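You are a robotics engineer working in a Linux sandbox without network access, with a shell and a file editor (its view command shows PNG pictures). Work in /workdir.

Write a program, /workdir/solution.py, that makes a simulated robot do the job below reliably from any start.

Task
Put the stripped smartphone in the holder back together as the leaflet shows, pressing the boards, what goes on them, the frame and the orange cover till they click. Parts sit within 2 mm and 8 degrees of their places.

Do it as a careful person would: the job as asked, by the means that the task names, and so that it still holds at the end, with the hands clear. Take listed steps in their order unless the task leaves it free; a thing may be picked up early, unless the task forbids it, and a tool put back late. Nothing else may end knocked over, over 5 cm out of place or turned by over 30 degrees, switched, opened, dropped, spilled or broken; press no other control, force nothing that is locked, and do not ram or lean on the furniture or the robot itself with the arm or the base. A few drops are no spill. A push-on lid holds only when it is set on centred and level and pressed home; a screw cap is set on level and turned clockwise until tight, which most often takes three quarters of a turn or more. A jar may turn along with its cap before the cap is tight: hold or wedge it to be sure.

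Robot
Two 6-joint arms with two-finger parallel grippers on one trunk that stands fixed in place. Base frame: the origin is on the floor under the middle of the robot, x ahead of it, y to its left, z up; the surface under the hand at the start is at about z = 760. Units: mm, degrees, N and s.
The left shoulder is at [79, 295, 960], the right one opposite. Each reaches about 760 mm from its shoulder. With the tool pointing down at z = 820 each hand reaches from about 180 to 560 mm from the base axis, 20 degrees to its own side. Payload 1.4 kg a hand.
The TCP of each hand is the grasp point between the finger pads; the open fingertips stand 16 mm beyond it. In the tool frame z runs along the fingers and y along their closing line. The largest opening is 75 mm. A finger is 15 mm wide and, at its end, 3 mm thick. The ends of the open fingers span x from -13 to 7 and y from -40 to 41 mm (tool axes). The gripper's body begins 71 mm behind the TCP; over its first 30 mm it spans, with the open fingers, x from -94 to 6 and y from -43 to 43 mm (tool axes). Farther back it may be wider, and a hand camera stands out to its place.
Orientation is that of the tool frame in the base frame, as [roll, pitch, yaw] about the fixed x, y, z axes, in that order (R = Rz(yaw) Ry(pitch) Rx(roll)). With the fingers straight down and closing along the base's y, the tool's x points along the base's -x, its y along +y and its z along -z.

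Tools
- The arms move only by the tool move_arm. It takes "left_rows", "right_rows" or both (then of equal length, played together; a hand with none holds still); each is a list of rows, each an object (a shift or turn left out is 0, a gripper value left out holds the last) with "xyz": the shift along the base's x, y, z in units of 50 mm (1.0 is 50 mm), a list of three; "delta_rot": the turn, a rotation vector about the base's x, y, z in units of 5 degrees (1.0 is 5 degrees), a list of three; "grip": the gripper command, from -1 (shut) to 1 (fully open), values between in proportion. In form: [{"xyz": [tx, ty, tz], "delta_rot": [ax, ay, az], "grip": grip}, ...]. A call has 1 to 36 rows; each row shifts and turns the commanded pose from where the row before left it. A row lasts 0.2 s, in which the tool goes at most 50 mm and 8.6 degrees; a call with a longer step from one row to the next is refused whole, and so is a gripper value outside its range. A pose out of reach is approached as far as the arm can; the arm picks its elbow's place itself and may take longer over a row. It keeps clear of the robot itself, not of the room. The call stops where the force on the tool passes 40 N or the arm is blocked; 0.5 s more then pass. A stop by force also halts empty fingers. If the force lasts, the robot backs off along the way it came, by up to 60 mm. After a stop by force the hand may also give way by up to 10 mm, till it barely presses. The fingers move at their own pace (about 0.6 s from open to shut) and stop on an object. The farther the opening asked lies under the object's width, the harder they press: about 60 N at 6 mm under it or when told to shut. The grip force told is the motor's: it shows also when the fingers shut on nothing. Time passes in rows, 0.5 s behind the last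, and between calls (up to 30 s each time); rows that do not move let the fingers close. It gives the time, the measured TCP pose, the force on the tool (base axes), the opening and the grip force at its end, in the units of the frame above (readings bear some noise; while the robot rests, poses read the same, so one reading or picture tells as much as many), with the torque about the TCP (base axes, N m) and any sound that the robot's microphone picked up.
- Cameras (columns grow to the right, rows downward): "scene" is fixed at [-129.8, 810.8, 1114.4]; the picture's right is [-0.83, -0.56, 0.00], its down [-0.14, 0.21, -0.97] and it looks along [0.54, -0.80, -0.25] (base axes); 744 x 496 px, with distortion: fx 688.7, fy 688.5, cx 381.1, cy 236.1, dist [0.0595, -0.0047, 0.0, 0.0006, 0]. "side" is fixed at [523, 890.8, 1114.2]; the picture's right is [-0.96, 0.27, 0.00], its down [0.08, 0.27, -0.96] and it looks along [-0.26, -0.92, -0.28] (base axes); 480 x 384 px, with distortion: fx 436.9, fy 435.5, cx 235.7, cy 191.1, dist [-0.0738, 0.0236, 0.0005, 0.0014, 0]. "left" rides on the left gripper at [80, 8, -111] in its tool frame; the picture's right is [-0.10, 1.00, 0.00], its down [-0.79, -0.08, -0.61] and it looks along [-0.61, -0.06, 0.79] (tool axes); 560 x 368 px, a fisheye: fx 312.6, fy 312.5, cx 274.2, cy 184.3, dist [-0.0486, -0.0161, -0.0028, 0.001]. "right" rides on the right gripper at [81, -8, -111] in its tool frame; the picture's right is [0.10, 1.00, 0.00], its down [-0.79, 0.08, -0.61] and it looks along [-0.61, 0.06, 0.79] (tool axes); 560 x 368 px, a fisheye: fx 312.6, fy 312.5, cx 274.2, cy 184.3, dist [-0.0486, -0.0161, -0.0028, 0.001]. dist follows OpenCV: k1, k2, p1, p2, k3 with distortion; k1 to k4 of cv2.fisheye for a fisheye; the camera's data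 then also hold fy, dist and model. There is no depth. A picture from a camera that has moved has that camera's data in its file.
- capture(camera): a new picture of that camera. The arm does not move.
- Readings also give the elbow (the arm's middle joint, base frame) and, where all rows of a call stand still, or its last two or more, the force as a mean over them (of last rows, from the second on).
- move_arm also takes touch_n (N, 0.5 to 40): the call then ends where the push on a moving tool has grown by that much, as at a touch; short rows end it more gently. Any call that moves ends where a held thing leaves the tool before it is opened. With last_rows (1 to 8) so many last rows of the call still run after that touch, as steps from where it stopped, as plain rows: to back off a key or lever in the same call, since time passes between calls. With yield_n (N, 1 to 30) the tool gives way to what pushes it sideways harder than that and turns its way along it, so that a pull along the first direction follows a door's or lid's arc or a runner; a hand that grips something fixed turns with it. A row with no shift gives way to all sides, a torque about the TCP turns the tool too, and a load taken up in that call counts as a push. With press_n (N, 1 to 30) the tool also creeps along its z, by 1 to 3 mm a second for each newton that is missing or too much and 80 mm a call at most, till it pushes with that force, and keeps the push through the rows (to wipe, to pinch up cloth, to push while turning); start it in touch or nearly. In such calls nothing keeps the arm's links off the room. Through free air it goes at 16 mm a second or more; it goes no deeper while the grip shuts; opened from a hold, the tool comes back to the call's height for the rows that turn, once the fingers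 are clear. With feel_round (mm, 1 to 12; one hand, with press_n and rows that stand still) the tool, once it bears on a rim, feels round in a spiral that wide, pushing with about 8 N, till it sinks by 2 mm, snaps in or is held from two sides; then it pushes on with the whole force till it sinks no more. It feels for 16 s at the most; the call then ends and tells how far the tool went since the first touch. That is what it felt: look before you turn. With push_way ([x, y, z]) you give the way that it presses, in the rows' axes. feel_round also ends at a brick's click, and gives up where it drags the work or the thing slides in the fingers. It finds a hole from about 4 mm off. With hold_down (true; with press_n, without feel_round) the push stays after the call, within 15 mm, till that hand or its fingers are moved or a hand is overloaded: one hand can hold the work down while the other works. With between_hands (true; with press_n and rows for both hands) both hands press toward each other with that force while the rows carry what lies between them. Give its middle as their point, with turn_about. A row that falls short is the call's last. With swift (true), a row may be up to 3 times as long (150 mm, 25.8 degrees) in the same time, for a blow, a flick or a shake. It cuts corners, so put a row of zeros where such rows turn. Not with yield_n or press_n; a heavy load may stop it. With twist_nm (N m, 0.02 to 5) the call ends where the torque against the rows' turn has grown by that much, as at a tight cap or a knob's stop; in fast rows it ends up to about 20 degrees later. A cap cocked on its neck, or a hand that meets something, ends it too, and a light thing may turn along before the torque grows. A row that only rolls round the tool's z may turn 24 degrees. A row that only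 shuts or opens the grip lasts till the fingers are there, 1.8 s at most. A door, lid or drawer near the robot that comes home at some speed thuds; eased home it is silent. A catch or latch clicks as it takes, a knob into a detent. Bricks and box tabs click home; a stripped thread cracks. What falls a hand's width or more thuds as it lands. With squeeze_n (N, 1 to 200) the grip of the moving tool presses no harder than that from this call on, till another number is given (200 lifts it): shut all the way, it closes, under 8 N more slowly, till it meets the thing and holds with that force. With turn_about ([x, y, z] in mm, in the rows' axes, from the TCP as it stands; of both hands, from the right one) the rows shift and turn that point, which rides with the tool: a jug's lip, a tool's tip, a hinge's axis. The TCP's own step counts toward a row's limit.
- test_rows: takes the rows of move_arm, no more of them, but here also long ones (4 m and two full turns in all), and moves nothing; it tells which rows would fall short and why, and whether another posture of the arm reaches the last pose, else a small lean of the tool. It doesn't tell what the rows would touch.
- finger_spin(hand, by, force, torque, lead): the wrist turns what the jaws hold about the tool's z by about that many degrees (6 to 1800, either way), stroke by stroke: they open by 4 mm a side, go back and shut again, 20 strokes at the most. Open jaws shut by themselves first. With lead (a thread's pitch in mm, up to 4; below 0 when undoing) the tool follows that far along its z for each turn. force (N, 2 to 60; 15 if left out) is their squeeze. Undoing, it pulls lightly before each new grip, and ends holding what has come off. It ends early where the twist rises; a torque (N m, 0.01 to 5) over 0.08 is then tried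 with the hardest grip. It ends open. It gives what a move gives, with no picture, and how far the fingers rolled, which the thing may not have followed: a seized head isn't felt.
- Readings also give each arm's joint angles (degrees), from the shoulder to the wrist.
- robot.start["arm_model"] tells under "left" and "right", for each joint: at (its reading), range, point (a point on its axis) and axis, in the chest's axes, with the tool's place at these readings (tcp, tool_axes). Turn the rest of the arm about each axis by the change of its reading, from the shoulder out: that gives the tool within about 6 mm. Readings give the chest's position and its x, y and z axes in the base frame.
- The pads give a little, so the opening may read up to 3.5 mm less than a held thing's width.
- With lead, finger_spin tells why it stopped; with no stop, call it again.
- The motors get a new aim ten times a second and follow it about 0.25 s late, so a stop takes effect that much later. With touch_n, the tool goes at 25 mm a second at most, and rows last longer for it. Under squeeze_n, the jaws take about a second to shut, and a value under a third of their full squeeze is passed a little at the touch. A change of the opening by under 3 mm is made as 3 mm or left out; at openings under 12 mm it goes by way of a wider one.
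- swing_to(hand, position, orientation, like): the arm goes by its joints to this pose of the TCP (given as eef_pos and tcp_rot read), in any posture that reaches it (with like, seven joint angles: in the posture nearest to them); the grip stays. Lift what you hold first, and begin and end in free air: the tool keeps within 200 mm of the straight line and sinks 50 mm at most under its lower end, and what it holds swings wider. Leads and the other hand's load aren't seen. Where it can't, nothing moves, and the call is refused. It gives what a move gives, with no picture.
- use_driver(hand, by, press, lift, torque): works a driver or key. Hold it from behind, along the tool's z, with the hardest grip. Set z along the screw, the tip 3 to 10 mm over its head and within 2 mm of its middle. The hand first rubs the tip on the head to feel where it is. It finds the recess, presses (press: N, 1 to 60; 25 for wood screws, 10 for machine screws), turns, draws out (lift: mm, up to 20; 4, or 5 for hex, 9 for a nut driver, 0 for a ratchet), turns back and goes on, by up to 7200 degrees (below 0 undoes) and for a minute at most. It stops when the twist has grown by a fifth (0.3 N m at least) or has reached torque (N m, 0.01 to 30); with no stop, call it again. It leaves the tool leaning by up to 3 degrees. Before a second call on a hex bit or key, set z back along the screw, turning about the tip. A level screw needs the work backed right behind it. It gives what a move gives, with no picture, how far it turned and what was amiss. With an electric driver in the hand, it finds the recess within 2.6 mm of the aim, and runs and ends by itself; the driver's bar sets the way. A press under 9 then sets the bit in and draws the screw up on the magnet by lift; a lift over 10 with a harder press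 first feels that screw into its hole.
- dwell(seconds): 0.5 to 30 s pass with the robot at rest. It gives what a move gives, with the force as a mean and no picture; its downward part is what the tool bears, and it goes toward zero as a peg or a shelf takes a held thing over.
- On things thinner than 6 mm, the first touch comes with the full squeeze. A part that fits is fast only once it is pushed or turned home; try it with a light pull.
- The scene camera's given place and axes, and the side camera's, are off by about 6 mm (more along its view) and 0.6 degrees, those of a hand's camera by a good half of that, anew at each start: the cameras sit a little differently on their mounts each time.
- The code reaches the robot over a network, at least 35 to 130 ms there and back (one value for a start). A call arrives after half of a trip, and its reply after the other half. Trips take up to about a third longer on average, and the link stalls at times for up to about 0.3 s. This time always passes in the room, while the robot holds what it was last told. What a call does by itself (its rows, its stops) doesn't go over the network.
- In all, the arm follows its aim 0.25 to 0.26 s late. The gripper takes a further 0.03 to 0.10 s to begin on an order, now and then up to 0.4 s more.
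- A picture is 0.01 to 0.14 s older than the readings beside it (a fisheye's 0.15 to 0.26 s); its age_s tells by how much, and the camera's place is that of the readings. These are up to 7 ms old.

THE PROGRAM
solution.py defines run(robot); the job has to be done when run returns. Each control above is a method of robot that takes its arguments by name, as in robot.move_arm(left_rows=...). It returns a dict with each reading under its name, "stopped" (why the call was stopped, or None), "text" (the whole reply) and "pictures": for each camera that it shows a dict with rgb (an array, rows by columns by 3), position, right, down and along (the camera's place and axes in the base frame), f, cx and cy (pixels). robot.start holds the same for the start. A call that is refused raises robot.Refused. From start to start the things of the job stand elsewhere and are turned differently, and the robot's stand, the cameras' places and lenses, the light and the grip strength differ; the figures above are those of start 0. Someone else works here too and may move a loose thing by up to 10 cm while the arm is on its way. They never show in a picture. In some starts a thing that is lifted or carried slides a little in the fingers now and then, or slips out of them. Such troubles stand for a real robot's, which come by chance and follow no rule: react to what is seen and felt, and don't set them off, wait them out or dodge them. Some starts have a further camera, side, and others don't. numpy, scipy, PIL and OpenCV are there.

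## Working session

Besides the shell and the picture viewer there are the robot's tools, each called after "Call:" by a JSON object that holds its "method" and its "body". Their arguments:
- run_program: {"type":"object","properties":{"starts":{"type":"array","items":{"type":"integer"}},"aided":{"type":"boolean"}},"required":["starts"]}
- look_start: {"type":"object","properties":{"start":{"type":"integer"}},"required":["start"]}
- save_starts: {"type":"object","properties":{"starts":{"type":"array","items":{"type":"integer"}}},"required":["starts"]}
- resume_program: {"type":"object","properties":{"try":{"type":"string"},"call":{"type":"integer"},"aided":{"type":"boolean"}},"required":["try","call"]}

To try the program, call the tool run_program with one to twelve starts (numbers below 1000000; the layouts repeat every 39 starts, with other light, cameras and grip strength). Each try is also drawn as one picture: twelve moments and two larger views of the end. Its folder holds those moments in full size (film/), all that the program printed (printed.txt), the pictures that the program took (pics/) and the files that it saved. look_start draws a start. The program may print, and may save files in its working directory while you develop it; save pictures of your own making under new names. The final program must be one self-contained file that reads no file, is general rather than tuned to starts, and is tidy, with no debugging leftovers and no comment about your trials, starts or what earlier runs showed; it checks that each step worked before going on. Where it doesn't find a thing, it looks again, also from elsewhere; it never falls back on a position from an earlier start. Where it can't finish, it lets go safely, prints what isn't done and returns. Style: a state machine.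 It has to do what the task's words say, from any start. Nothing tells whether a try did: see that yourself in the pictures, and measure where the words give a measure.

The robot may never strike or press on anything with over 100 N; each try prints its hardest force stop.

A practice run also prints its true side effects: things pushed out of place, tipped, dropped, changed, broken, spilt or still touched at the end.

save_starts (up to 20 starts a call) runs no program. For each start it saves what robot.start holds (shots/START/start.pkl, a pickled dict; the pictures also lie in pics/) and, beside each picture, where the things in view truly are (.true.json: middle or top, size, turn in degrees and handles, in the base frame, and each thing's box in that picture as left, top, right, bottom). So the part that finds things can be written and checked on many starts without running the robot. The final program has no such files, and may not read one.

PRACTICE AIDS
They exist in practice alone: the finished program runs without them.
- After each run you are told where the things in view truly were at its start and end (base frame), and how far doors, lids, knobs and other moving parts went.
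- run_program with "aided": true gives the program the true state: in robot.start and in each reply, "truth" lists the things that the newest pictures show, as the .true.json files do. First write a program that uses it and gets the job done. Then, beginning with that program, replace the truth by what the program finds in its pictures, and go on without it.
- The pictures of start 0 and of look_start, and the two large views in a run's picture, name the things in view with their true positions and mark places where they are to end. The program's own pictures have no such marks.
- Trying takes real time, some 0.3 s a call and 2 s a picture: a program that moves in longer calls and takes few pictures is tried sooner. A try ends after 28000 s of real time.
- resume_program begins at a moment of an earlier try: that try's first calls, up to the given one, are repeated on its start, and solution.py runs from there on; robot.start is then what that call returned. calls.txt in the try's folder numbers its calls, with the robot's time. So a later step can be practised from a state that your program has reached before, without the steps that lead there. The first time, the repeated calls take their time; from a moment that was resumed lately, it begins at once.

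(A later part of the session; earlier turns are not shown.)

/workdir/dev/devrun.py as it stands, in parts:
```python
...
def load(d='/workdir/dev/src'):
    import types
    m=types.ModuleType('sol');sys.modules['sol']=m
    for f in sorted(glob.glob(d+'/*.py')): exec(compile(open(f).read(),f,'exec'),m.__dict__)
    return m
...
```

```bash
cd /workdir/dev/src; cat 10_geometry.py 20_shapes.py
```

```text
import enum
import itertools
import math
from dataclasses import dataclass, field

import cv2
import numpy as np
from scipy.spatial.transform import Rotation

cv2.setNumThreads(1)
DEG = math.pi / 180


# ---------------------------------------------------------------- geometry

def pose(rotation=None, place=(0, 0, 0)):
    m = np.eye(4)
    if rotation is not None:
        m[:3, :3] = rotation
    m[:3, 3] = place
    return m


def shift(x=0.0, y=0.0, z=0.0):
    return pose(None, (x, y, z))


def inverse(m):
    return pose(m[:3, :3].T, -m[:3, :3].T @ m[:3, 3])


def apply(m, points):
    return np.asarray(points, float) @ m[:3, :3].T + m[:3, 3]


def spin(axis, angle):
    """Rotation matrix about a unit axis (radians)."""
    x, y, z = axis
    c, s = math.cos(angle), math.sin(angle)
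    t = 1 - c
    return np.array([[t * x * x + c, t * x * y - s * z, t * x * z + s * y],
                     [t * x * y + s * z, t * y * y + c, t * y * z - s * x],
                     [t * x * z - s * y, t * y * z + s * x, t * z * z + c]])


def turn(axis, degrees):
    """Pose that turns about the x, y or z axis."""
    return pose(spin(np.eye(3)["xyz".index(axis)], degrees * DEG))


def from_vector(vector):
    angle = math.sqrt(vector @ vector)
    return spin(vector / angle, angle) if angle > 1e-12 else np.eye(3)


def to_vector(rotation):
    return cv2.Rodrigues(np.ascontiguousarray(rotation))[0].ravel() if np.trace(rotation) < 2.99 else \
        0.5 * np.array([rotation[2, 1] - rotation[1, 2], rotation[0, 2] - rotation[2, 0],
                        rotation[1, 0] - rotation[0, 1]]) * (1 + (3 - np.trace(rotation)) / 6)


def from_twist(twist):
    return pose(from_vector(twist[3:]), twist[:3])


def to_twist(m):
    return np.concatenate([m[:3, 3], to_vector(m[:3, :3])])


def apart(a, b):
    """Distance (mm) and angle (degrees) between two poses."""
    twist = to_twist(inverse(a) @ b)
    return np.linalg.norm(twist[:3]), np.linalg.norm(twist[3:]) / DEG


def heading(m):
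    return math.atan2(m[1, 0], m[0, 0]) / DEG


def unit(vector):
    vector = np.asarray(vector, float)
    return vector / (np.linalg.norm(vector, axis=-1, keepdims=True) + 1e-12)


def certainty(mm, degrees):
    """Information matrix of a pose that is known to within these spreads."""
    spread = np.concatenate([np.broadcast_to(mm, 3), np.broadcast_to(degrees, 3) * DEG])
    return np.diag(spread ** -2.0)


FINGERS_DOWN = pose(np.diag([-1.0, 1.0, -1.0]))


def hand_pose(place, bearing=0.0, lean=0.0):
    """The hand with its fingers closing level, leaning its tips out towards a bearing."""
    return shift(*place) @ turn("z", bearing) @ turn("y", -lean) @ FINGERS_DOWN


# ---------------------------------------------------------------- edge models
# An edge model has a row for each sample point: place, direction, the way into the face that it
# bounds, the colour step expected on entering that face (zero: any), and the normals of the two
# faces that meet there.

UP = np.array([0.0, 0.0, 1.0])
ANY = (0, 0, 0)
BLUE, YELLOW, DARK, WOOD = np.array([[45, 130, 160], [200, 160, 40], [65, 65, 68], [150, 115, 50.0]])


def edge(a, b, inward, step=ANY, faces=(UP, UP), gap=2.0, trim=1.0):
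    a, b = np.array(a, float), np.array(b, float)
    length = np.linalg.norm(b - a)
    trim = min(trim, length / 3)
    along = np.linspace(trim, length - trim, max(2, round((length - 2 * trim) / gap) + 1))
    rest = np.concatenate([unit(b - a), inward, unit(step), *faces])
    return np.hstack([a + along[:, None] * unit(b - a), np.tile(rest, (len(along), 1))])


def outline(x0, x1, y0, y1, z, step=ANY, gap=2.0, trim=1.0):
    """The four edges of a level rectangle."""
    more = dict(step=step, gap=gap, trim=trim)
    return np.vstack([edge((x0, y0, z), (x0, y1, z), (1, 0, 0), **more),
                      edge((x1, y0, z), (x1, y1, z), (-1, 0, 0), **more),
                      edge((x0, y0, z), (x1, y0, z), (0, 1, 0), **more),
                      edge((x0, y1, z), (x1, y1, z), (0, -1, 0), **more)])


def moved(edges, m):
    vectors = edges.reshape(-1, 6, 3).copy()
    vectors[:, [0, 1, 2, 4, 5]] = vectors[:, [0, 1, 2, 4, 5]] @ m[:3, :3].T
    vectors[:, 0] += m[:3, 3]
    return vectors.reshape(-1, 18)


# ---------------------------------------------------------------- the bench
# The mat frame has its origin on the mat under the holder's middle, x away from the robot,
# y along the phone towards its camera end and z up.

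TABLE_Z = -6.0
MAT = (-192.3, 80.7, -335.3, 335.3)
JAWS = [(31.1, 36.2, -21.4, 21.4), (-36.2, -31.1, -21.4, 21.4),
        (-16.4, 16.4, 72.0, 77.07), (-16.4, 16.4, -77.07, -72.0)]
JAW_Z = 19.9
HOLDER = (40.2, 88.6, 16.15)
FLOOR_Z = 20.1
LEAFLET_FOOT, LEAFLET_NORMAL, LEAFLET_SPAN = np.array([83.0, 0, -3]), np.array([-0.866, 0, 0.5]), (-170, 260)


def bench_edges():
    x, y, z = HOLDER
    x0, x1, y0, y1 = MAT
    rows = [outline(*jaw, JAW_Z, YELLOW - DARK, gap=1.5) for jaw in JAWS]
    for inward, a, b in (((-1, 0, 0), (x, -y, z), (x, y, z)), ((0, 1, 0), (-x, -y, z), (x, -y, z)),
                         ((0, -1, 0), (-x, y, z), (x, y, z))):
        rows.append(edge(a, b, inward, DARK - BLUE, (np.array(inward),) * 2, gap=3.0, trim=3.0))
    for inward, a, b, beyond in (((-1, 0, 0), (x1, y0, 0), (x1, y1, 0), WOOD),
                                 ((1, 0, 0), (x0, y0, 0), (x0, y1, 0), DARK),
                                 ((0, 1, 0), (x0, y0, 0), (x1, y0, 0), DARK),
                                 ((0, -1, 0), (x0, y1, 0), (x1, y1, 0), DARK)):
        rows.append(edge(a, b, inward, BLUE - beyond, gap=7.0, trim=15.0))
    return np.vstack(rows)


BENCH_EDGES = bench_edges()

# ---------------------------------------------------------------- the hand
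# In the tool frame the straight side of the fingers faces the camera (+x) and they end at z = 16.

TIP_Z, TIP_HALF = 16.0, 6.0
FINGER = dict(tip=1.7, knee_z=-8.0, knee=6.0, root=22.0, flare=31.0, gap=0.0)


def finger_corners(opening, side):
    rings = [(TIP_HALF, TIP_Z, 2.0), (-TIP_HALF, TIP_Z, 2.0), (TIP_HALF, -8, 6.5), (-28, -8, 6.5),
             (TIP_HALF, -60, 25), (-90, -60, 20)]
    return np.array([[x, side * (opening / 2 + y), z] for x, z, thick in rings for y in (0, thick)])


def finger_edges(opening):
    f, rows = FINGER, []
    darker = dict(step=(-0.4, -1, -1), gap=1.5)
    for side in (-1, 1):
        def at(x, y, z):
            return x, side * (opening / 2 + y), z
        front, inner = (np.eye(3)[0],) * 2, (np.array([0, -side, 0]),) * 2
        rows += [edge(at(TIP_HALF, f["tip"], TIP_Z), at(TIP_HALF, f["knee"], f["knee_z"]), inner[0], faces=front, **darker),
                 edge(at(TIP_HALF, f["knee"], f["knee_z"]), at(TIP_HALF, f["root"], -45), inner[0], faces=front, **darker),
                 edge(at(TIP_HALF, 0, TIP_Z), at(TIP_HALF, f["tip"], TIP_Z), -UP, faces=front, **darker),
                 edge(at(TIP_HALF, 0, TIP_Z), at(-TIP_HALF, 0, TIP_Z), -UP, faces=inner, **darker),
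                 edge(at(-TIP_HALF, 0, TIP_Z), at(-f["flare"], f["gap"], -14), front[0], faces=inner, **darker)]
    return np.vstack(rows)
```

```bash
cd /workdir/dev/src; cat 30_view.py 40_arm.py
```

```text
# ---------------------------------------------------------------- pictures

class View:
    """A picture with its lens and its camera's pose."""

    def __init__(self, picture):
        self.rgb = picture["rgb"]
        self.focal = np.array([picture["f"], picture.get("fy", picture["f"])])
        self.centre = np.array([picture["cx"], picture["cy"]])
        self.dist = np.array(picture.get("dist", np.zeros(5)), float)
        self.fisheye = picture.get("model") == "fisheye"
        axes = np.array([picture["right"], picture["down"], picture["along"]]).T
        self.camera = pose(Rotation.from_matrix(axes).as_matrix(), picture["position"])
        self.free = np.zeros(self.rgb.shape[:2], bool)
        self.free[4:-4, 4:-4] = True

    def lens(self, points):
        """Pixels of points in the camera's frame."""
        k, flat, depth = self.dist, points[..., :2], points[..., 2:]
        if self.fisheye:
            radius = np.linalg.norm(flat, axis=-1, keepdims=True) + 1e-9
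            angle = np.minimum(np.arctan2(radius, depth), 1.3)
            a2 = angle * angle
            flat = flat * angle * (1 + a2 * (k[0] + a2 * (k[1] + a2 * (k[2] + a2 * k[3])))) / radius
        else:
            flat = np.clip(flat / np.maximum(depth, 1e-3), -1.2, 1.2)
            r2 = (flat * flat).sum(-1, keepdims=True)
            flat = flat * (1 + r2 * (k[0] + r2 * k[1]))
        return flat * self.focal + self.centre

    def pixels(self, points):
        return self.lens(apply(inverse(self.camera), points))

    def shows(self, pixels):
        rows, columns = self.free.shape
        u = np.clip(np.rint(pixels[..., 0]).astype(int), 0, columns - 1)
        v = np.clip(np.rint(pixels[..., 1]).astype(int), 0, rows - 1)
        return self.free[v, u]

    def colours(self, pixels, image=None):
        flat = pixels.astype(np.float32).reshape(-1, pixels.shape[-2], 2)
        image = self.rgb.astype(np.float32) if image is None else image
        parts = [cv2.remap(image, flat[i:i + 30000], None, cv2.INTER_LINEAR) for i in range(0, len(flat), 30000)]
        return np.concatenate(parts).reshape(*pixels.shape[:-1], -1)

    def plan(self, x, y, z):
        """Colours on a level grid (rows x, columns y), and where they are seen."""
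        pixels = self.pixels(np.stack(np.broadcast_arrays(x[:, None], y[None], z), -1))
        return self.colours(pixels), self.shows(pixels)

    def hide_hand(self, mount, opening, margin):
        hidden = np.zeros(self.free.shape, np.uint8)
        for side in (-1, 1):
            corners = self.lens(apply(inverse(mount), finger_corners(opening, side)))
            for piece in (corners[:8], corners[4:]):
                cv2.fillConvexPoly(hidden, cv2.convexHull(np.rint(piece).astype(np.int32)), 1)
        hidden = cv2.dilate(hidden, cv2.getStructuringElement(cv2.MORPH_ELLIPSE, (2 * margin + 1,) * 2))
        v, u = np.indices(hidden.shape)
        self.free = (hidden == 0) & (np.hypot(u - self.centre[0], v - self.centre[1]) < 0.9 * self.focal[0])
        self.free &= (v > 3) & (v < self.centre[1] + 0.3 * self.focal[1]) & (u > 3) & (u < u.max() - 3)


def find_edges(view, placed, edges, reach):
    """Looks across each visible model edge for the picture's edge.

    Returns its offsets (pixels), their strengths, and the offsets' slopes for a twist of the model.
    """
    to_camera = inverse(view.camera) @ placed
    sight = unit(inverse(to_camera)[:3, 3] - edges[:, :3])
    edges = edges[((sight * edges[:, 12:15]).sum(1) > 0.03) | ((sight * edges[:, 15:18]).sum(1) > 0.03)]
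    points = apply(to_camera, edges[:, :3])
    pixels = view.lens(points)
    seen = view.shows(pixels)
    edges, points, pixels = edges[seen], points[seen], pixels[seen]
    if not len(edges):
        return np.zeros(0), np.zeros(0), np.zeros((0, 6))
    slopes = np.stack([view.lens(points + 0.01 * axis) - pixels for axis in to_camera[:3, :3].T], 1) / 0.01
    along = unit((slopes * edges[:, 3:6, None]).sum(1))
    across = np.stack([-along[:, 1], along[:, 0]], 1)
    across *= np.where(((slopes * edges[:, 6:9, None]).sum(1) * across).sum(1) < 0, -1, 1)[:, None]
    steps = np.arange(-reach - 1, reach + 1.01, 0.5)
    grid = (pixels[:, None, None] + steps[:, None, None] * across[:, None, None]
            + np.array([-1.0, 0, 1])[:, None] * along[:, None, None]).astype(np.float32)
    profile = cv2.remap(view.rgb.astype(np.float32), grid.reshape(len(edges), -1, 2), None, cv2.INTER_CUBIC)
    profile = profile.reshape(len(edges), len(steps), 3, 3).mean(2)
    change, steps = profile[:, 2:] - profile[:, :-2], steps[1:-1]
    size = np.linalg.norm(change, axis=2) + 1e-6
    expected = np.maximum((change * edges[:, None, 9:12]).sum(2), 0) ** 2 / size
    response = np.where(edges[:, 9:12].any(1)[:, None], expected, size)
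    before, middle, after = response[:, :-2], response[:, 1:-1], response[:, 2:]
    merit = np.where((middle >= before) & (middle >= after), middle, 0) * np.exp(-0.5 * (steps[1:-1] / reach) ** 2)
    best = np.arange(len(edges)), merit.argmax(1)
    a, b, c = before[best], middle[best], after[best]
    offsets = steps[1:-1][best[1]] + 0.25 * np.clip((a - c) / (a - 2 * b + c - 1e-9), -1, 1)
    slopes = (slopes * across[:, None]).sum(2)
    return offsets, np.where(merit[best] > 0, b, 0), np.hstack([slopes, np.cross(edges[:, :3], slopes)])


@dataclass
class Fit:
    pose: np.ndarray
    information: np.ndarray
    matched: float      # how many sample points lie on an edge of the picture
    share: float        # and what part of the visible ones that is


def fit_edges(sights, start, information, reaches, expected=None):
    """The pose at which edge models lie best on their pictures; sights are (view, edges) pairs."""
    expected = start if expected is None else expected
    placed, total, matched, count = start, information, 0.0, 0
    for reach in reaches:
        offsets, strengths, slopes = map(np.concatenate, zip(*(
            find_edges(view, placed, edges, reach) for view, edges in sights)))
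        trust = strengths ** 2 / (strengths ** 2 + 6.0 ** 2)
        strayed, twist = to_twist(inverse(expected) @ placed), np.zeros(6)
        for width in (0.8, 0.6, 0.4, 0.3, 0.3):
            weights = 4 * trust / (1 + ((offsets - slopes @ twist) / max(width * reach, 0.5)) ** 2) ** 2
            total = (slopes * weights[:, None]).T @ slopes + information
            twist = np.linalg.solve(total, slopes.T @ (weights * offsets) - information @ strayed)
        placed = placed @ from_twist(twist)
        matched, count = (trust * (np.abs(offsets - slopes @ twist) < 0.7)).sum(), len(offsets)
    return Fit(placed, total, matched, matched / max(count, 1))


def blueness(colours):
    """From 0 to 1: how much a colour is the mat's."""
    red, green, blue = np.moveaxis(colours, -1, 0)
    cool = (np.minimum(green, blue) - red) / (np.maximum(green, blue) + 25)
    even = green / (blue + 1)
    return np.clip((cool - 0.14) / 0.14, 0, 1) * np.clip((even - 0.58) / 0.1, 0, 1) * np.clip((1.25 - even) / 0.15, 0, 1)


def find_mat(views, height):
    """The mat frame in the base frame, roughly, from pictures whose cameras are in the base frame."""
    cell, best = 5.0, (0.0, None)
    x, y = np.arange(-100, 1100, cell), np.arange(-800, 800, cell)
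    votes = np.zeros((len(x), len(y)), np.float32)
    for view in views:
        colours, seen = view.plan(x, y, height)
        blue = blueness(colours)
        votes += seen * (blue - 0.5 * (1 - blue) * (colours[..., 0] > 1.3 * colours[..., 2] + 10) - 0.1)
    u, v = np.meshgrid(np.arange(-50, 51) * cell, np.arange(-80, 81) * cell, indexing="ij")
    for bearing in range(-12, 13, 2):
        local = apply(turn("z", -bearing), np.stack([u, v, 0 * u], -1))
        depth = np.minimum.reduce([local[..., 0] - MAT[0], MAT[1] - local[..., 0],
                                   local[..., 1] - MAT[2], MAT[3] - local[..., 1]])
        pattern = (np.clip(depth / cell, -1, 1) * (depth > -40)).astype(np.float32)
        scores = cv2.matchTemplate(votes, pattern, cv2.TM_CCORR) / (pattern > 0).sum()
        i, j = np.unravel_index(scores.argmax(), scores.shape)
        if scores[i, j] > best[0]:
            best = scores[i, j], shift(x[i + 50], y[j + 80], height) @ turn("z", bearing)
    return best[1] if best[0] > 0.25 else None


def find_bench(view):
    """Guesses at the bench's pose in a view whose camera pose may be far off."""
    cell = 2.0
    x, y = np.arange(-260, 150, cell), np.arange(-400, 400, cell)
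    u, v = np.meshgrid(x[20:-20], y[20:-20], indexing="ij")
    low, low_seen = view.plan(x, y, 0.0)
    high, high_seen = view.plan(x, y, JAW_Z)
    blue = (blueness(low) - 0.5) * low_seen
    yellow = np.clip(5 * (high[..., 1] - high[..., 2]) / (high.sum(-1) + 30), 0, 1) * high_seen
    guesses = []
    for bearing in (-6, -3, 0, 3, 6):
        a, b, _ = np.moveaxis(apply(turn("z", -bearing), np.stack([u, v, 0 * u], -1)), -1, 0)
        depth = np.minimum.reduce([a - MAT[0], MAT[1] - a, b - MAT[2], MAT[3] - b])
        jaws = sum(((a > x0 - 1) & (a < x1 + 1) & (b > y0) & (b < y1)) for x0, x1, y0, y1 in JAWS).astype(np.float32)
        patterns = ((blue, np.clip(depth / 6, -1, 1) * (np.abs(depth) < 25)),
                    (yellow, 12 * (cv2.GaussianBlur(jaws, (0, 0), 1) - cv2.GaussianBlur(jaws, (0, 0), 3))))
        scores = [cv2.matchTemplate(image.astype(np.float32), pattern.astype(np.float32), cv2.TM_CCORR)
                  for image, pattern in patterns]
        for score in (scores[0] + scores[1], scores[1]):
            i, j = np.unravel_index(score.argmax(), score.shape)
            guesses.append(shift((i - 20) * cell, (j - 20) * cell) @ turn("z", bearing))
    return guesses


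# ---------------------------------------------------------------- an arm

class Trouble(Exception):
    """A step that didn't go as planned."""


class Chain:
    """An arm's joints as its motors reckon them, in the base frame."""

    def __init__(self, start, name):
        model = start["arm_model"][name]
        chest = pose(np.array(start["chest axes"]).T, start["chest position"])
        self.used = [i for i, (low, high) in enumerate(model["range"]) if high > low]
        self.zero = np.array(model["at"])[self.used] * DEG
        self.limits = np.array(model["range"])[self.used].T * DEG
        self.points = apply(chest, model["point"])[self.used]
        self.axes = unit(np.array(model["axis"]) @ chest[:3, :3].T)[self.used]
        self.tool = chest @ pose(np.array(model["tool_axes"]).T, model["tcp"])
        self.tool[:3, :3] = Rotation.from_matrix(self.tool[:3, :3]).as_matrix()

    def forward(self, q):
        """The tool's pose and its Jacobian."""
        rotation, place, axes, points = np.eye(3), np.zeros(3), [], []
        for axis, point, angle in zip(self.axes, self.points, q - self.zero):
            axes.append(rotation @ axis)
            points.append(rotation @ point + place)
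            rotation = rotation @ spin(axis, angle)
            place = points[-1] - rotation @ point
        tool = pose(rotation, place) @ self.tool
        a, r = np.array(axes).T, (tool[:3, 3] - np.array(points)).T
        return tool, np.array([a[1] * r[2] - a[2] * r[1], a[2] * r[0] - a[0] * r[2], a[0] * r[1] - a[1] * r[0], *a])

    def solve(self, goal, q, margin=0.0):
        """Joint angles for a pose, sought from q on; None where it is out of reach."""
        weights, last = np.array([1, 1, 1, 200, 200, 200.0]), math.inf
        for count in range(60):
            tool, jacobian = self.forward(q)
            miss = np.concatenate([goal[:3, 3] - tool[:3, 3], to_vector(goal[:3, :3] @ tool[:3, :3].T)]) * weights
            size = np.linalg.norm(miss)
            if size < 0.01:
                return q
            if count > 8 and size > 0.97 * last:
                break
            a, last = jacobian * weights[:, None], size
            change = np.linalg.solve(a.T @ a + np.eye(6) * (0.1 + 5 * size), a.T @ miss)
            q = np.clip(q + change * min(1, 0.5 / np.abs(change).max()), self.limits[0] + margin, self.limits[1] - margin)
        return None


class Arm:
    """One arm with its hand and camera. Poses are those of the true hand, in the mat frame.

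    A Kalman filter learns from each picture of the bench how the true hand differs from the
    readings: the base's pose, joint offsets, sag, the tool's seat and the joints' passing play.
    """

    BASE, OFFSET, SAG, SEAT, PLAY = slice(0, 6), slice(6, 12), slice(12, 15), slice(15, 21), slice(21, 27)
    PLAY_SPREAD = np.array([0.16, 0.1, 0.12, 0.2, 0.25, 0.25]) * DEG
    FRICTION = np.array([0.3, 0.7, 0.45, 0.5, 0.45, 0.4]) * DEG
    STIFFNESS = np.array([80, 80, 80, 10, 10, 10.0]) * 1000     # N mm a radian
    FULL_OPENING = 75.0

    def __init__(self, robot, name):
        self.robot, self.name = robot, name
        self.side = 1 if name == "left" else -1
        self.chain = Chain(robot.start, name)
        self.read(robot.start)
        self.aim = self.q.copy()
        self.mount = inverse(self.reading) @ View(robot.start["pictures"][name]).camera
        self.base = np.eye(4)
        self.state = np.zeros(27)
        self.spread = np.diag(np.concatenate([
            [15, 15, 4, 0.3 * DEG, 0.3 * DEG, 3 * DEG], np.array([1, 1, 1.5, 2.5, 2.5, 2.5]) * DEG,
            np.full(3, 0.7 * DEG), [1, 1, 1, 0.5 * DEG, 0.5 * DEG, 0.5 * DEG], self.PLAY_SPREAD]) ** 2)
        self.seen_at = self.q.copy()
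        self.bias = np.zeros(6)

    # -- where the hand is

    def read(self, reply):
        self.reply = reply
        angles = Rotation.from_euler("xyz", reply[self.name + "_tcp_rot"], degrees=True)
        self.reading = pose(angles.as_matrix(), reply[self.name + "_eef_pos"])
        joints = np.array(reply[self.name + "_joint angles"])[self.chain.used] * DEG
        finer = self.chain.solve(self.reading, joints, -0.1)
        self.q = joints if finer is None else finer
        self.opening = reply[self.name + "_width"]

    def slack(self, q, state):
        """True joint angles less the read ones."""
        slack = state[self.OFFSET] + state[self.PLAY]
        slack[1:4] += state[self.SAG] * [math.sin(q[1]) + math.sin(q[1] + q[2]) - 1.5,
                                        math.sin(q[1] + q[2]) - 0.8, math.cos(q[1] + q[2] + q[3]) + 0.9]
        return slack

    def hand_at(self, q, state=None):
        state = self.state if state is None else state
        tool = self.chain.forward(q + self.slack(q, state))[0]
        return from_twist(state[self.BASE]) @ self.base @ tool @ from_twist(state[self.SEAT])

    @property
    def hand(self):
        return self.hand_at(self.q)

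    @property
    def shoulder(self):
        return apply(self.base, self.chain.points[0])

    def joints_for(self, hand, near=None, margin=2.0):
        """The readings at which the true hand has this pose, or None."""
        tool = inverse(from_twist(self.state[self.BASE]) @ self.base) @ hand @ inverse(from_twist(self.state[self.SEAT]))
        if near is None:
            out = tool[:3, 3] - 44 * tool[:3, 0] - 170 * tool[:3, 2] - self.chain.points[0]
            bearing = math.atan2(out[1], out[0])
            roll = (math.atan2(-tool[0, 1], tool[1, 1]) - bearing + math.pi) % (2 * math.pi) - math.pi
            near = np.array([bearing * self.chain.axes[0, 2], 0.8, 1.2, 1.1, 1.57, roll * self.chain.axes[5, 2]])
        q = self.chain.solve(tool, near, -4 * DEG)
        if q is None:
            return None
        q = q - self.slack(q, self.state)
        low, high = self.chain.limits
        return q if np.all(q > low + margin * DEG) and np.all(q < high - margin * DEG) else None

    def capture(self):
        """A picture from the hand's camera, with the readings that belong to it."""
        view = View(self.robot.capture(camera=self.name)["pictures"][self.name])
        view.q, view.opening = self.q, self.opening
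        return view

    def locate(self, view, edges):
        """Finds the bench in a picture, learns from it, and gives the view its true camera pose."""
        kept = np.ones(27)
        kept[self.PLAY] = 0.9 * np.exp(-np.abs(view.q - self.seen_at) / (1.5 * DEG))
        self.state, self.spread, self.seen_at = self.state * kept, self.spread * np.outer(kept, kept), view.q
        self.spread[self.PLAY, self.PLAY] += np.diag((1 - kept[self.PLAY] ** 2) * self.PLAY_SPREAD ** 2)
        hand = self.hand_at(view.q)
        view.camera = hand @ self.mount
        view.hide_hand(self.mount, view.opening, 3)
        slopes = np.array([to_twist(hand @ inverse(self.hand_at(view.q, self.state + nudge))) / 1e-4
                           for nudge in 1e-4 * np.eye(27)]).T
        information = np.linalg.inv(slopes @ self.spread @ slopes.T)
        fit = fit_edges([(view, edges)], np.eye(4), information, (6, 4, 2.5, 1.5))
        if fit.share < 0.5 or np.trace(np.linalg.inv(information)[:3, :3]) > 10 ** 2:
            tries = [fit_edges([(view, edges)], guess, information, (10, 7, 4, 2.5, 1.5), np.eye(4))
                     for guess in find_bench(view)]
            fit = max([fit] + tries, key=lambda f: f.matched)
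        view.located = fit.matched > 40 and fit.share > 0.3
        view.fit = fit
        if view.located:
            gain = self.spread @ slopes.T @ information
            self.state = self.state + gain @ to_twist(fit.pose)
            self.spread = self.spread - gain @ (np.linalg.inv(information) - np.linalg.inv(fit.information)) @ gain.T
            self.spread = (self.spread + self.spread.T) / 2
            view.camera = inverse(fit.pose) @ view.camera
            left = inverse(self.hand_at(view.q)) @ view.camera @ inverse(self.mount)
            self.state[self.SEAT] = to_twist(from_twist(self.state[self.SEAT]) @ left)
        view.hand = view.camera @ inverse(self.mount)
        return view

    def find_mount(self, views):
        """Learns from the fingers' outlines how the camera truly sits on the hand."""
        for view in views:
            view.camera = self.mount
        sights = [(view, finger_edges(view.opening)) for view in views]
        tries = [fit_edges(sights, shift(x, y), certainty(4.0, 0.4), (10, 7, 4, 2.5, 1.5), np.eye(4))
                 for x in (-6, 0, 6) for y in (-5, 0, 5)]
        fit = max(tries, key=lambda f: f.matched)
        self.mount = inverse(fit.pose) @ self.mount
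        return fit

    # -- moving

    def play(self, path, opening=None, **options):
        """Sends joint angles as rows."""
        last = self.chain.forward(self.aim)[0]
        rows = []
        for q in path:
            tool = self.chain.forward(q)[0]
            rows.append({"xyz": ((tool[:3, 3] - last[:3, 3]) / 50).tolist(),
                         "delta_rot": (to_vector(tool[:3, :3] @ last[:3, :3].T) / (5 * DEG)).tolist()})
            last = tool
        if opening is not None:
            rows[0]["grip"] = float(np.clip(2 * opening / self.FULL_OPENING - 1, -1, 1))
        self.sounds = ""
        for i in range(0, len(rows), 36):
            self.read(self.robot.move_arm(**{self.name + "_rows": rows[i:i + 36]}, **options))
            self.sounds += str(self.reply.get("sound", ""))
            if self.reply["stopped"]:
                break
        self.aim = np.array(path[-1])

    def ramp(self, start, end, speed=35.0):
        """Joint angles from one posture to another, in steps that a row can make."""
        knots = [self.chain.forward(start + (end - start) * part)[0] for part in np.linspace(0, 1, 7)]
        steps = np.array([apart(a, b) for a, b in zip(knots, knots[1:])])
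        count = max(1, math.ceil(6.3 * (steps / (speed, min(7.5, speed))).max()))
        return [start + (end - start) * i / count for i in range(1, count + 1)]

    def shiver(self, q, rows=10, size=1.8):
        """Rows that shake about a posture ever less, so that friction leaves the joints there."""
        return [q + (-1) ** i * self.FRICTION * size * (1 - 0.75 * i / rows) for i in range(rows)] + [q]
```

```bash
cd /workdir/dev; cat devrun.py truth.py mont.py; cat ../solution.py; cat xl.py
```

```text
"""dev harness: loads src/*.py into one namespace, records every call"""
import glob,pickle,os,time,sys,traceback
sys.path.insert(0,'/workdir/dev')
def load(d='/workdir/dev/src'):
    import types
    m=types.ModuleType('sol');sys.modules['sol']=m
    for f in sorted(glob.glob(d+'/*.py')): exec(compile(open(f).read(),f,'exec'),m.__dict__)
    return m
class Rec:
    def __init__(s,robot):
        s.robot=robot;s.start=robot.start;s.Refused=robot.Refused;s.n=0;s.f=open('rec.pkl','wb');s.put('start',{},robot.start);s.t=0;s.truth=robot.start.get('truth')
    def put(s,name,kw,r): pickle.dump((name,kw,r),s.f);s.f.flush()
    def __getattr__(s,name):
        def call(**kw):
            s.n+=1
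            try: r=getattr(s.robot,name)(**kw)
            except s.Refused as e: s.put(name,kw,{'refused':str(e)}); raise
            s.t=r.get('t',s.t);s.put(name,kw,r)
            if r.get('truth'): s.truth=r['truth']
            return r
        return call
def records(run):
    f=open(f'/workdir/runs/{run}/rec.pkl','rb')
    while True:
        try: yield pickle.load(f)
        except EOFError: return
def startno(): return int(os.getcwd().split('start')[-1].split('_')[0])
import json,glob,numpy as np
from cam import O
def truth(s):
    s%=39;D={}
    for f in glob.glob(f'/workdir/shots/{s}/pics/*.true.json'):
        for t in json.load(open(f))['things']:
            D[t['name']]=dict(t,w=np.array(t['centre'])-[O[s][0]-15,O[s][1]-135,766])
    return D
if __name__=='__main__':
    TT=[truth(s) for s in range(39)]
    for n in TT[0]:
        W=np.array([t[n]['w'] for t in TT]);B=np.array([t[n]['centre'] for t in TT])
        if W[:,0].std()<1: continue
        d=np.minimum(np.hypot(B[:,0]-60,B[:,1]-300),np.hypot(B[:,0]-60,B[:,1]+300))
        print(n,'x',W[:,0].min(),W[:,0].max(),'y',W[:,1].min(),W[:,1].max(),'reach',np.sort(d)[[0,-3,-2,-1]].round())
        print('    odd',[(s,*t[n]['w'].astype(int).tolist(),int(t[n]['yaw']),t[n]['tilt']) for s,t in enumerate(TT) if t[n]['tilt'] or t[n]['w'][2]<2])
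        print('    far',[(s,*t[n]['w'][:2].astype(int).tolist()) for s,t in enumerate(TT) if t[n]['w'][0]>40 and abs(t[n]['w'][1])<240])
    def corners(t):
        a=np.radians(t['yaw']);R=np.array([[np.cos(a),-np.sin(a)],[np.sin(a),np.cos(a)]]);u=np.linspace(-.5,.5,41)
        p=np.vstack([np.c_[u,u*0+k] for k in(-.5,.5)]+[np.c_[u*0+k,u] for k in(-.5,.5)])*t['size'][:2]
        return p@R.T+t['w'][:2]
    G=[]
    for s,t in enumerate(TT):
        t=dict(t,holder=dict(yaw=0,size=[80,177],w=np.zeros(3)));N=list(t);C={n:corners(t[n]) for n in N}
        for i,a in enumerate(N):
            for b in N[:i]:
                d=np.linalg.norm(C[a][:,None]-C[b][None],axis=2).min()
                if d<6: G.append((round(float(d),1),s,a[:6],b[:6]))
    print(sorted(G))
import sys,pickle,cv2,numpy as np
def mont(ims,cols,out='/tmp/a.png',scale=1,rgb=True):
    ims=[cv2.resize(i,None,fx=scale,fy=scale,interpolation=cv2.INTER_CUBIC) if scale!=1 else i for i in ims]
    ims=[np.dstack([i]*3) if i.ndim==2 else i for i in ims]
    H=max(i.shape[0] for i in ims);W=max(i.shape[1] for i in ims)
    rows=-(-len(ims)//cols); M=np.zeros((rows*H,cols*W,3),np.uint8)
    for k,i in enumerate(ims): M[k//cols*H:k//cols*H+i.shape[0],k%cols*W:k%cols*W+i.shape[1]]=np.clip(i,0,255)
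    cv2.imwrite(out,M[...,::-1] if rgb else M)
if __name__=='__main__':
    d=pickle.load(open(sys.argv[1],'rb')); idx=eval(sys.argv[2]); 
    mont([d['pics'][i]['rgb'][::-1,::-1] for i in idx],int(sys.argv[3]),scale=float(sys.argv[4]))
import sys; sys.path.insert(0,'/workdir/dev')
from xl import *
from cam import O
def run(robot):
    x=X(robot); h='left'
    import os; s=int(os.getcwd().split('start')[-1])%39
    o=np.r_[O[s],0.]
    # finger seen from the other hand
    gojoint(x,'right',T(tool(90,55),[300,-20,950]),solve(x,'right',T(tool(90,55),[300,-20,950])))
    gojoint(x,'left',T(tool(0,0),[300,60,900]))
    x.snap('right','finger')
    x.rows(h,[x.cmd[h]]*4,grip=-1); x.snap('right','finger');x.snap('left','shut')
    gojoint(x,'left',T(tool(-90,0),[300,60,900]))
    x.snap('right','finger')
    x.rows(h,[x.cmd[h]]*4,grip=-0.6); x.snap('right','finger');x.snap('left','15')
    gojoint(x,'left',T(tool(0,0),[300,150,950]))
    x.rows(h,[x.cmd[h]]*4,grip=1)
    gojoint(x,'right',T(DOWN,[250,-330,1000]))
    c=o+[5,-140,782]
    for psi in (0,-45,-90,-135,45):
        first=True
        for t in (-20,0,25):
            for dy in (45,0,-45):
                R=tool(psi,t); aim=c+[0,dy,0]
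                for back in range(0,80,10):
                    ray=np.array([-0.3,0,0.95]) if t<=0 else np.array([-0.42,0,0.9])
                    G=T(R,aim-R@(CAM[h]+ray*(140+back)))
                    if clear(G,o,800): break
                else: continue
                q=solve(x,h,G)
                if q is None: continue
                if first: 
                    U=x.cmd[h].copy();U[2,3]+=40;gojoint(x,h,U)
                    U=G.copy();U[2,3]+=40;gojoint(x,h,U,x.kin[h].ik(U,q)[0]);first=False
                gojoint(x,h,G,q);x.rows(h,[x.cmd[h]]);x.snap(h,(psi,t,dy))
                if x.last['stopped']: print(x.last['stopped']); x.save(); return
    x.save(); print(len(x.pics))
# exploration helpers
import sys,pickle,time
from kin import *
class X:
    def __init__(s,robot):
        s.r=robot; s.last=robot.start; s.log=[]; s.pics=[]
        s.kin={h:Kin(robot.start,h) for h in('left','right')}
        s.cmd={h:s.pose(h) for h in s.kin}
    def pose(s,h): return T(rpy(s.last[h+'_tcp_rot']),s.last[h+'_eef_pos'])
    def q(s,h): return np.radians(np.array(s.last[h+'_joint angles'])[J])
    def rows(s,h,Gs,grip=None,**kw):
        rows=[];C=s.cmd[h]
        for G in Gs:
            r={'xyz':((G[:3,3]-C[:3,3])/50).tolist(),'delta_rot':(np.degrees(rv(G[:3,:3]@C[:3,:3].T))/5).tolist()}
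            if grip is not None: r['grip']=grip
            rows.append(r);C=G
        for i in range(0,len(rows),36):
            s.last=s.r.move_arm(**{h+'_rows':rows[i:i+36]},**kw)
            if s.last['stopped']: break
        s.cmd[h]=C
        s.log.append(dict(h=h,cmd=C,kw=kw,grip=grip,r={k:v for k,v in s.last.items() if k!='pictures'}))
        return s.last
    def go(s,h,G,step=35,turn=7,grip=None,**kw):
        C=s.cmd[h]; d=G[:3,3]-C[:3,3]; w=rv(G[:3,:3]@C[:3,:3].T)
        n=max(1,int(np.ceil(max(np.linalg.norm(d)/step,np.degrees(np.linalg.norm(w))/turn))))
        return s.rows(h,[T(Rv(w*i/n)@C[:3,:3],C[:3,3]+d*i/n) for i in range(1,n+1)],grip,**kw)
    def snap(s,cam,tag=''):
        p=s.r.capture(camera=cam)['pictures'][cam]
        s.pics.append(dict(p,cam=cam,tag=tag,r={k:v for k,v in s.last.items() if k not in('pictures','arm_model')},cmd=dict(s.cmd)))
        return p
    def save(s):
        pickle.dump(dict(log=s.log,pics=s.pics,start=s.r.start),open('x.pkl','wb'))
CAM={'left':np.array([80,8,-111.]),'right':np.array([81,-8,-111.])}
def tool(psi,t,roll=0): return Rz(psi)@Ry(-t)@Rx(roll)@DOWN
HP=np.array([[x,y,z] for x,z in [(0,17),(-13,10),(7,10),(-94,-71),(6,-71),(-94,-130),(105,-100),(100,-90)] for y in(-43,0,43) if not(x>90 and y)])
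def clear(G,o,zmin=795):
    P=HP@G[:3,:3].T+G[:3,3]
    d=(P-np.r_[o[0]+68,0,765])@np.array([-0.866,0,0.5])
    return P[:,2].min()>=zmin and d.min()>12
def gojoint(x,h,G,q=None):
    k=x.kin[h]; q0,_=k.ik(x.cmd[h],x.q(h))
    if q is None: q,e=k.ik(G,q0,80)
    n=1
    while True:
        Gs=[k.fk(q0+(q-q0)*i/n) for i in range(n+1)]
        if all(np.linalg.norm(a[:3,3]-b[:3,3])<35 and np.linalg.norm(rv(a[:3,:3]@b[:3,:3].T))<0.14 for a,b in zip(Gs,Gs[1:])): break
        n+=1
    return x.rows(h,Gs[1:])
def solve(x,h,G):
    k=x.kin[h];best=None
    for q6 in (0,-1.4,1.4):
        q0=k.q0.copy();q0[5]=q6;q0[1]=0.9;q0[2]=1.0
        q,e=k.ik(G,q0,60,margin=0.03)
        if e<0.1: return q
    return None
```

```bash
cd /workdir/dev; cat dyn2.py | head -60; ls ../runs; python3 - <<'E'
import pickle
d=pickle.load(open('/workdir/shots/4/start.pkl','rb'))
m=d['arm_model']['left']
import numpy as np
for k in ('at','range','point','axis','tcp'): print(k,np.round(m[k],2).tolist())
print(d.keys()); print(d['text'][:600])
E
```

```text
from kin import *
import pickle,sys
np.set_printoptions(precision=2,suppress=True,linewidth=200)
for s in (4,17,6):
    d=pickle.load(open(f'../runs/008_start{s}/x.pkl','rb'));k=Kin(d['start'],'left')
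    Ee=[];Tq=[]
    for l in d['log']:
        r=l['r'];q=np.radians(np.array(r['left_joint angles'])[J]);M=T(rpy(r['left_tcp_rot']),r['left_eef_pos'])
        qm,_=k.ik(M,q);qc,_=k.ik(l['cmd'],q);_,Jm,_=k.fk(qm,True)
        Ee.append(qm-qc);Tq.append(Jm[:3].T@r['left_force']/1000+Jm[3:].T@r['left_ft_torque'])
    Ee=np.array(Ee);Tq=np.array(Tq)
    for j in range(6):
        A=np.c_[Ee[:,j],np.ones(len(Ee))];c=np.linalg.lstsq(A,Tq[:,j],rcond=None)[0]
        print(s,j,'kp %.1f off %.2f res %.3f std %.3f'%(c[0],c[1],(A@c-Tq[:,j]).std(),Tq[:,j].std()))
    if s==4: print(np.c_[np.degrees(Ee[:,1:4]),Tq[:,1:4]][:49:2])
003_start1
004_start0
005_start0
006_start2
007_start28
008_start17
008_start4
008_start6
009_start28
009_start4
at [40.94, 11.24, 0.0, 81.26, 87.12, 89.47, 40.68]
range [[-148.0, 173.0], [-88.0, 118.0], [0.0, 0.0], [2.0, 175.0], [-88.0, 88.0], [2.0, 178.0], [-118.0, 118.0]]
point [[60.0, 300.0, -40.9], [75.1, 286.9, 0.0], [75.1, 286.9, 0.0], [114.0, 253.2, 258.9], [300.8, 91.1, 308.2], [331.0, 64.9, 234.5], [301.2, 90.3, 198.9]]
axis [[0.0, 0.0, -1.0], [0.66, 0.76, 0.0], [0.0, 0.0, 0.0], [0.66, 0.76, 0.0], [0.66, 0.76, 0.0], [0.76, -0.66, 0.01], [0.0, 0.01, 1.0]]
tcp [257.0, 89.1, 68.0]
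dict_keys(['stopped', 'text', 't', 'left_eef_pos', 'left_tcp_rot', 'left_force', 'left_ft_torque', 'left_width', 'left_grasp_force', 'left_joint angles', 'left_elbow', 'right_eef_pos', 'right_tcp_rot', 'right_force', 'right_ft_torque', 'right_width', 'right_grasp_force', 'right_joint angles', 'right_elbow', 'chest position', 'chest axes', 'pictures', 'arm_model'])
t: 0.0
left_eef_pos: [257.1, 89.1, 1028.0]
left_tcp_rot: [-179.3, -0.1, 179.7]
left_force: [-0.9, 0.5, -0.4]
left_ft_torque: [-0.02, -0.02, 0.04]
left_width: 75.0
left_grasp_force: 0.1
left_joint angles: [40.9, 11.2, 0.0, 81.3, 87.1, 89.5, 40.7]
left_elbow: [114.2, 252.7, 1219.1]
right_eef_pos: [277.0, -185.7, 1019.3]
right_tcp_rot: [179.5, 0.0, -180.0]
right_force: [0.2, -0.6, 0.5]
right_ft_torque: [0.02, 0.02, 0.02]
right_width: 75.0
right_grasp_force: 0.1
right_joint angles: [23.4, 3.1, 0.0, 92.5, 84.2, 89.5, 23.3]
right_elbow: [91.1, -286.0, 1224.0]
chest position: [0.0, -0.0, 959.9]
chest
```

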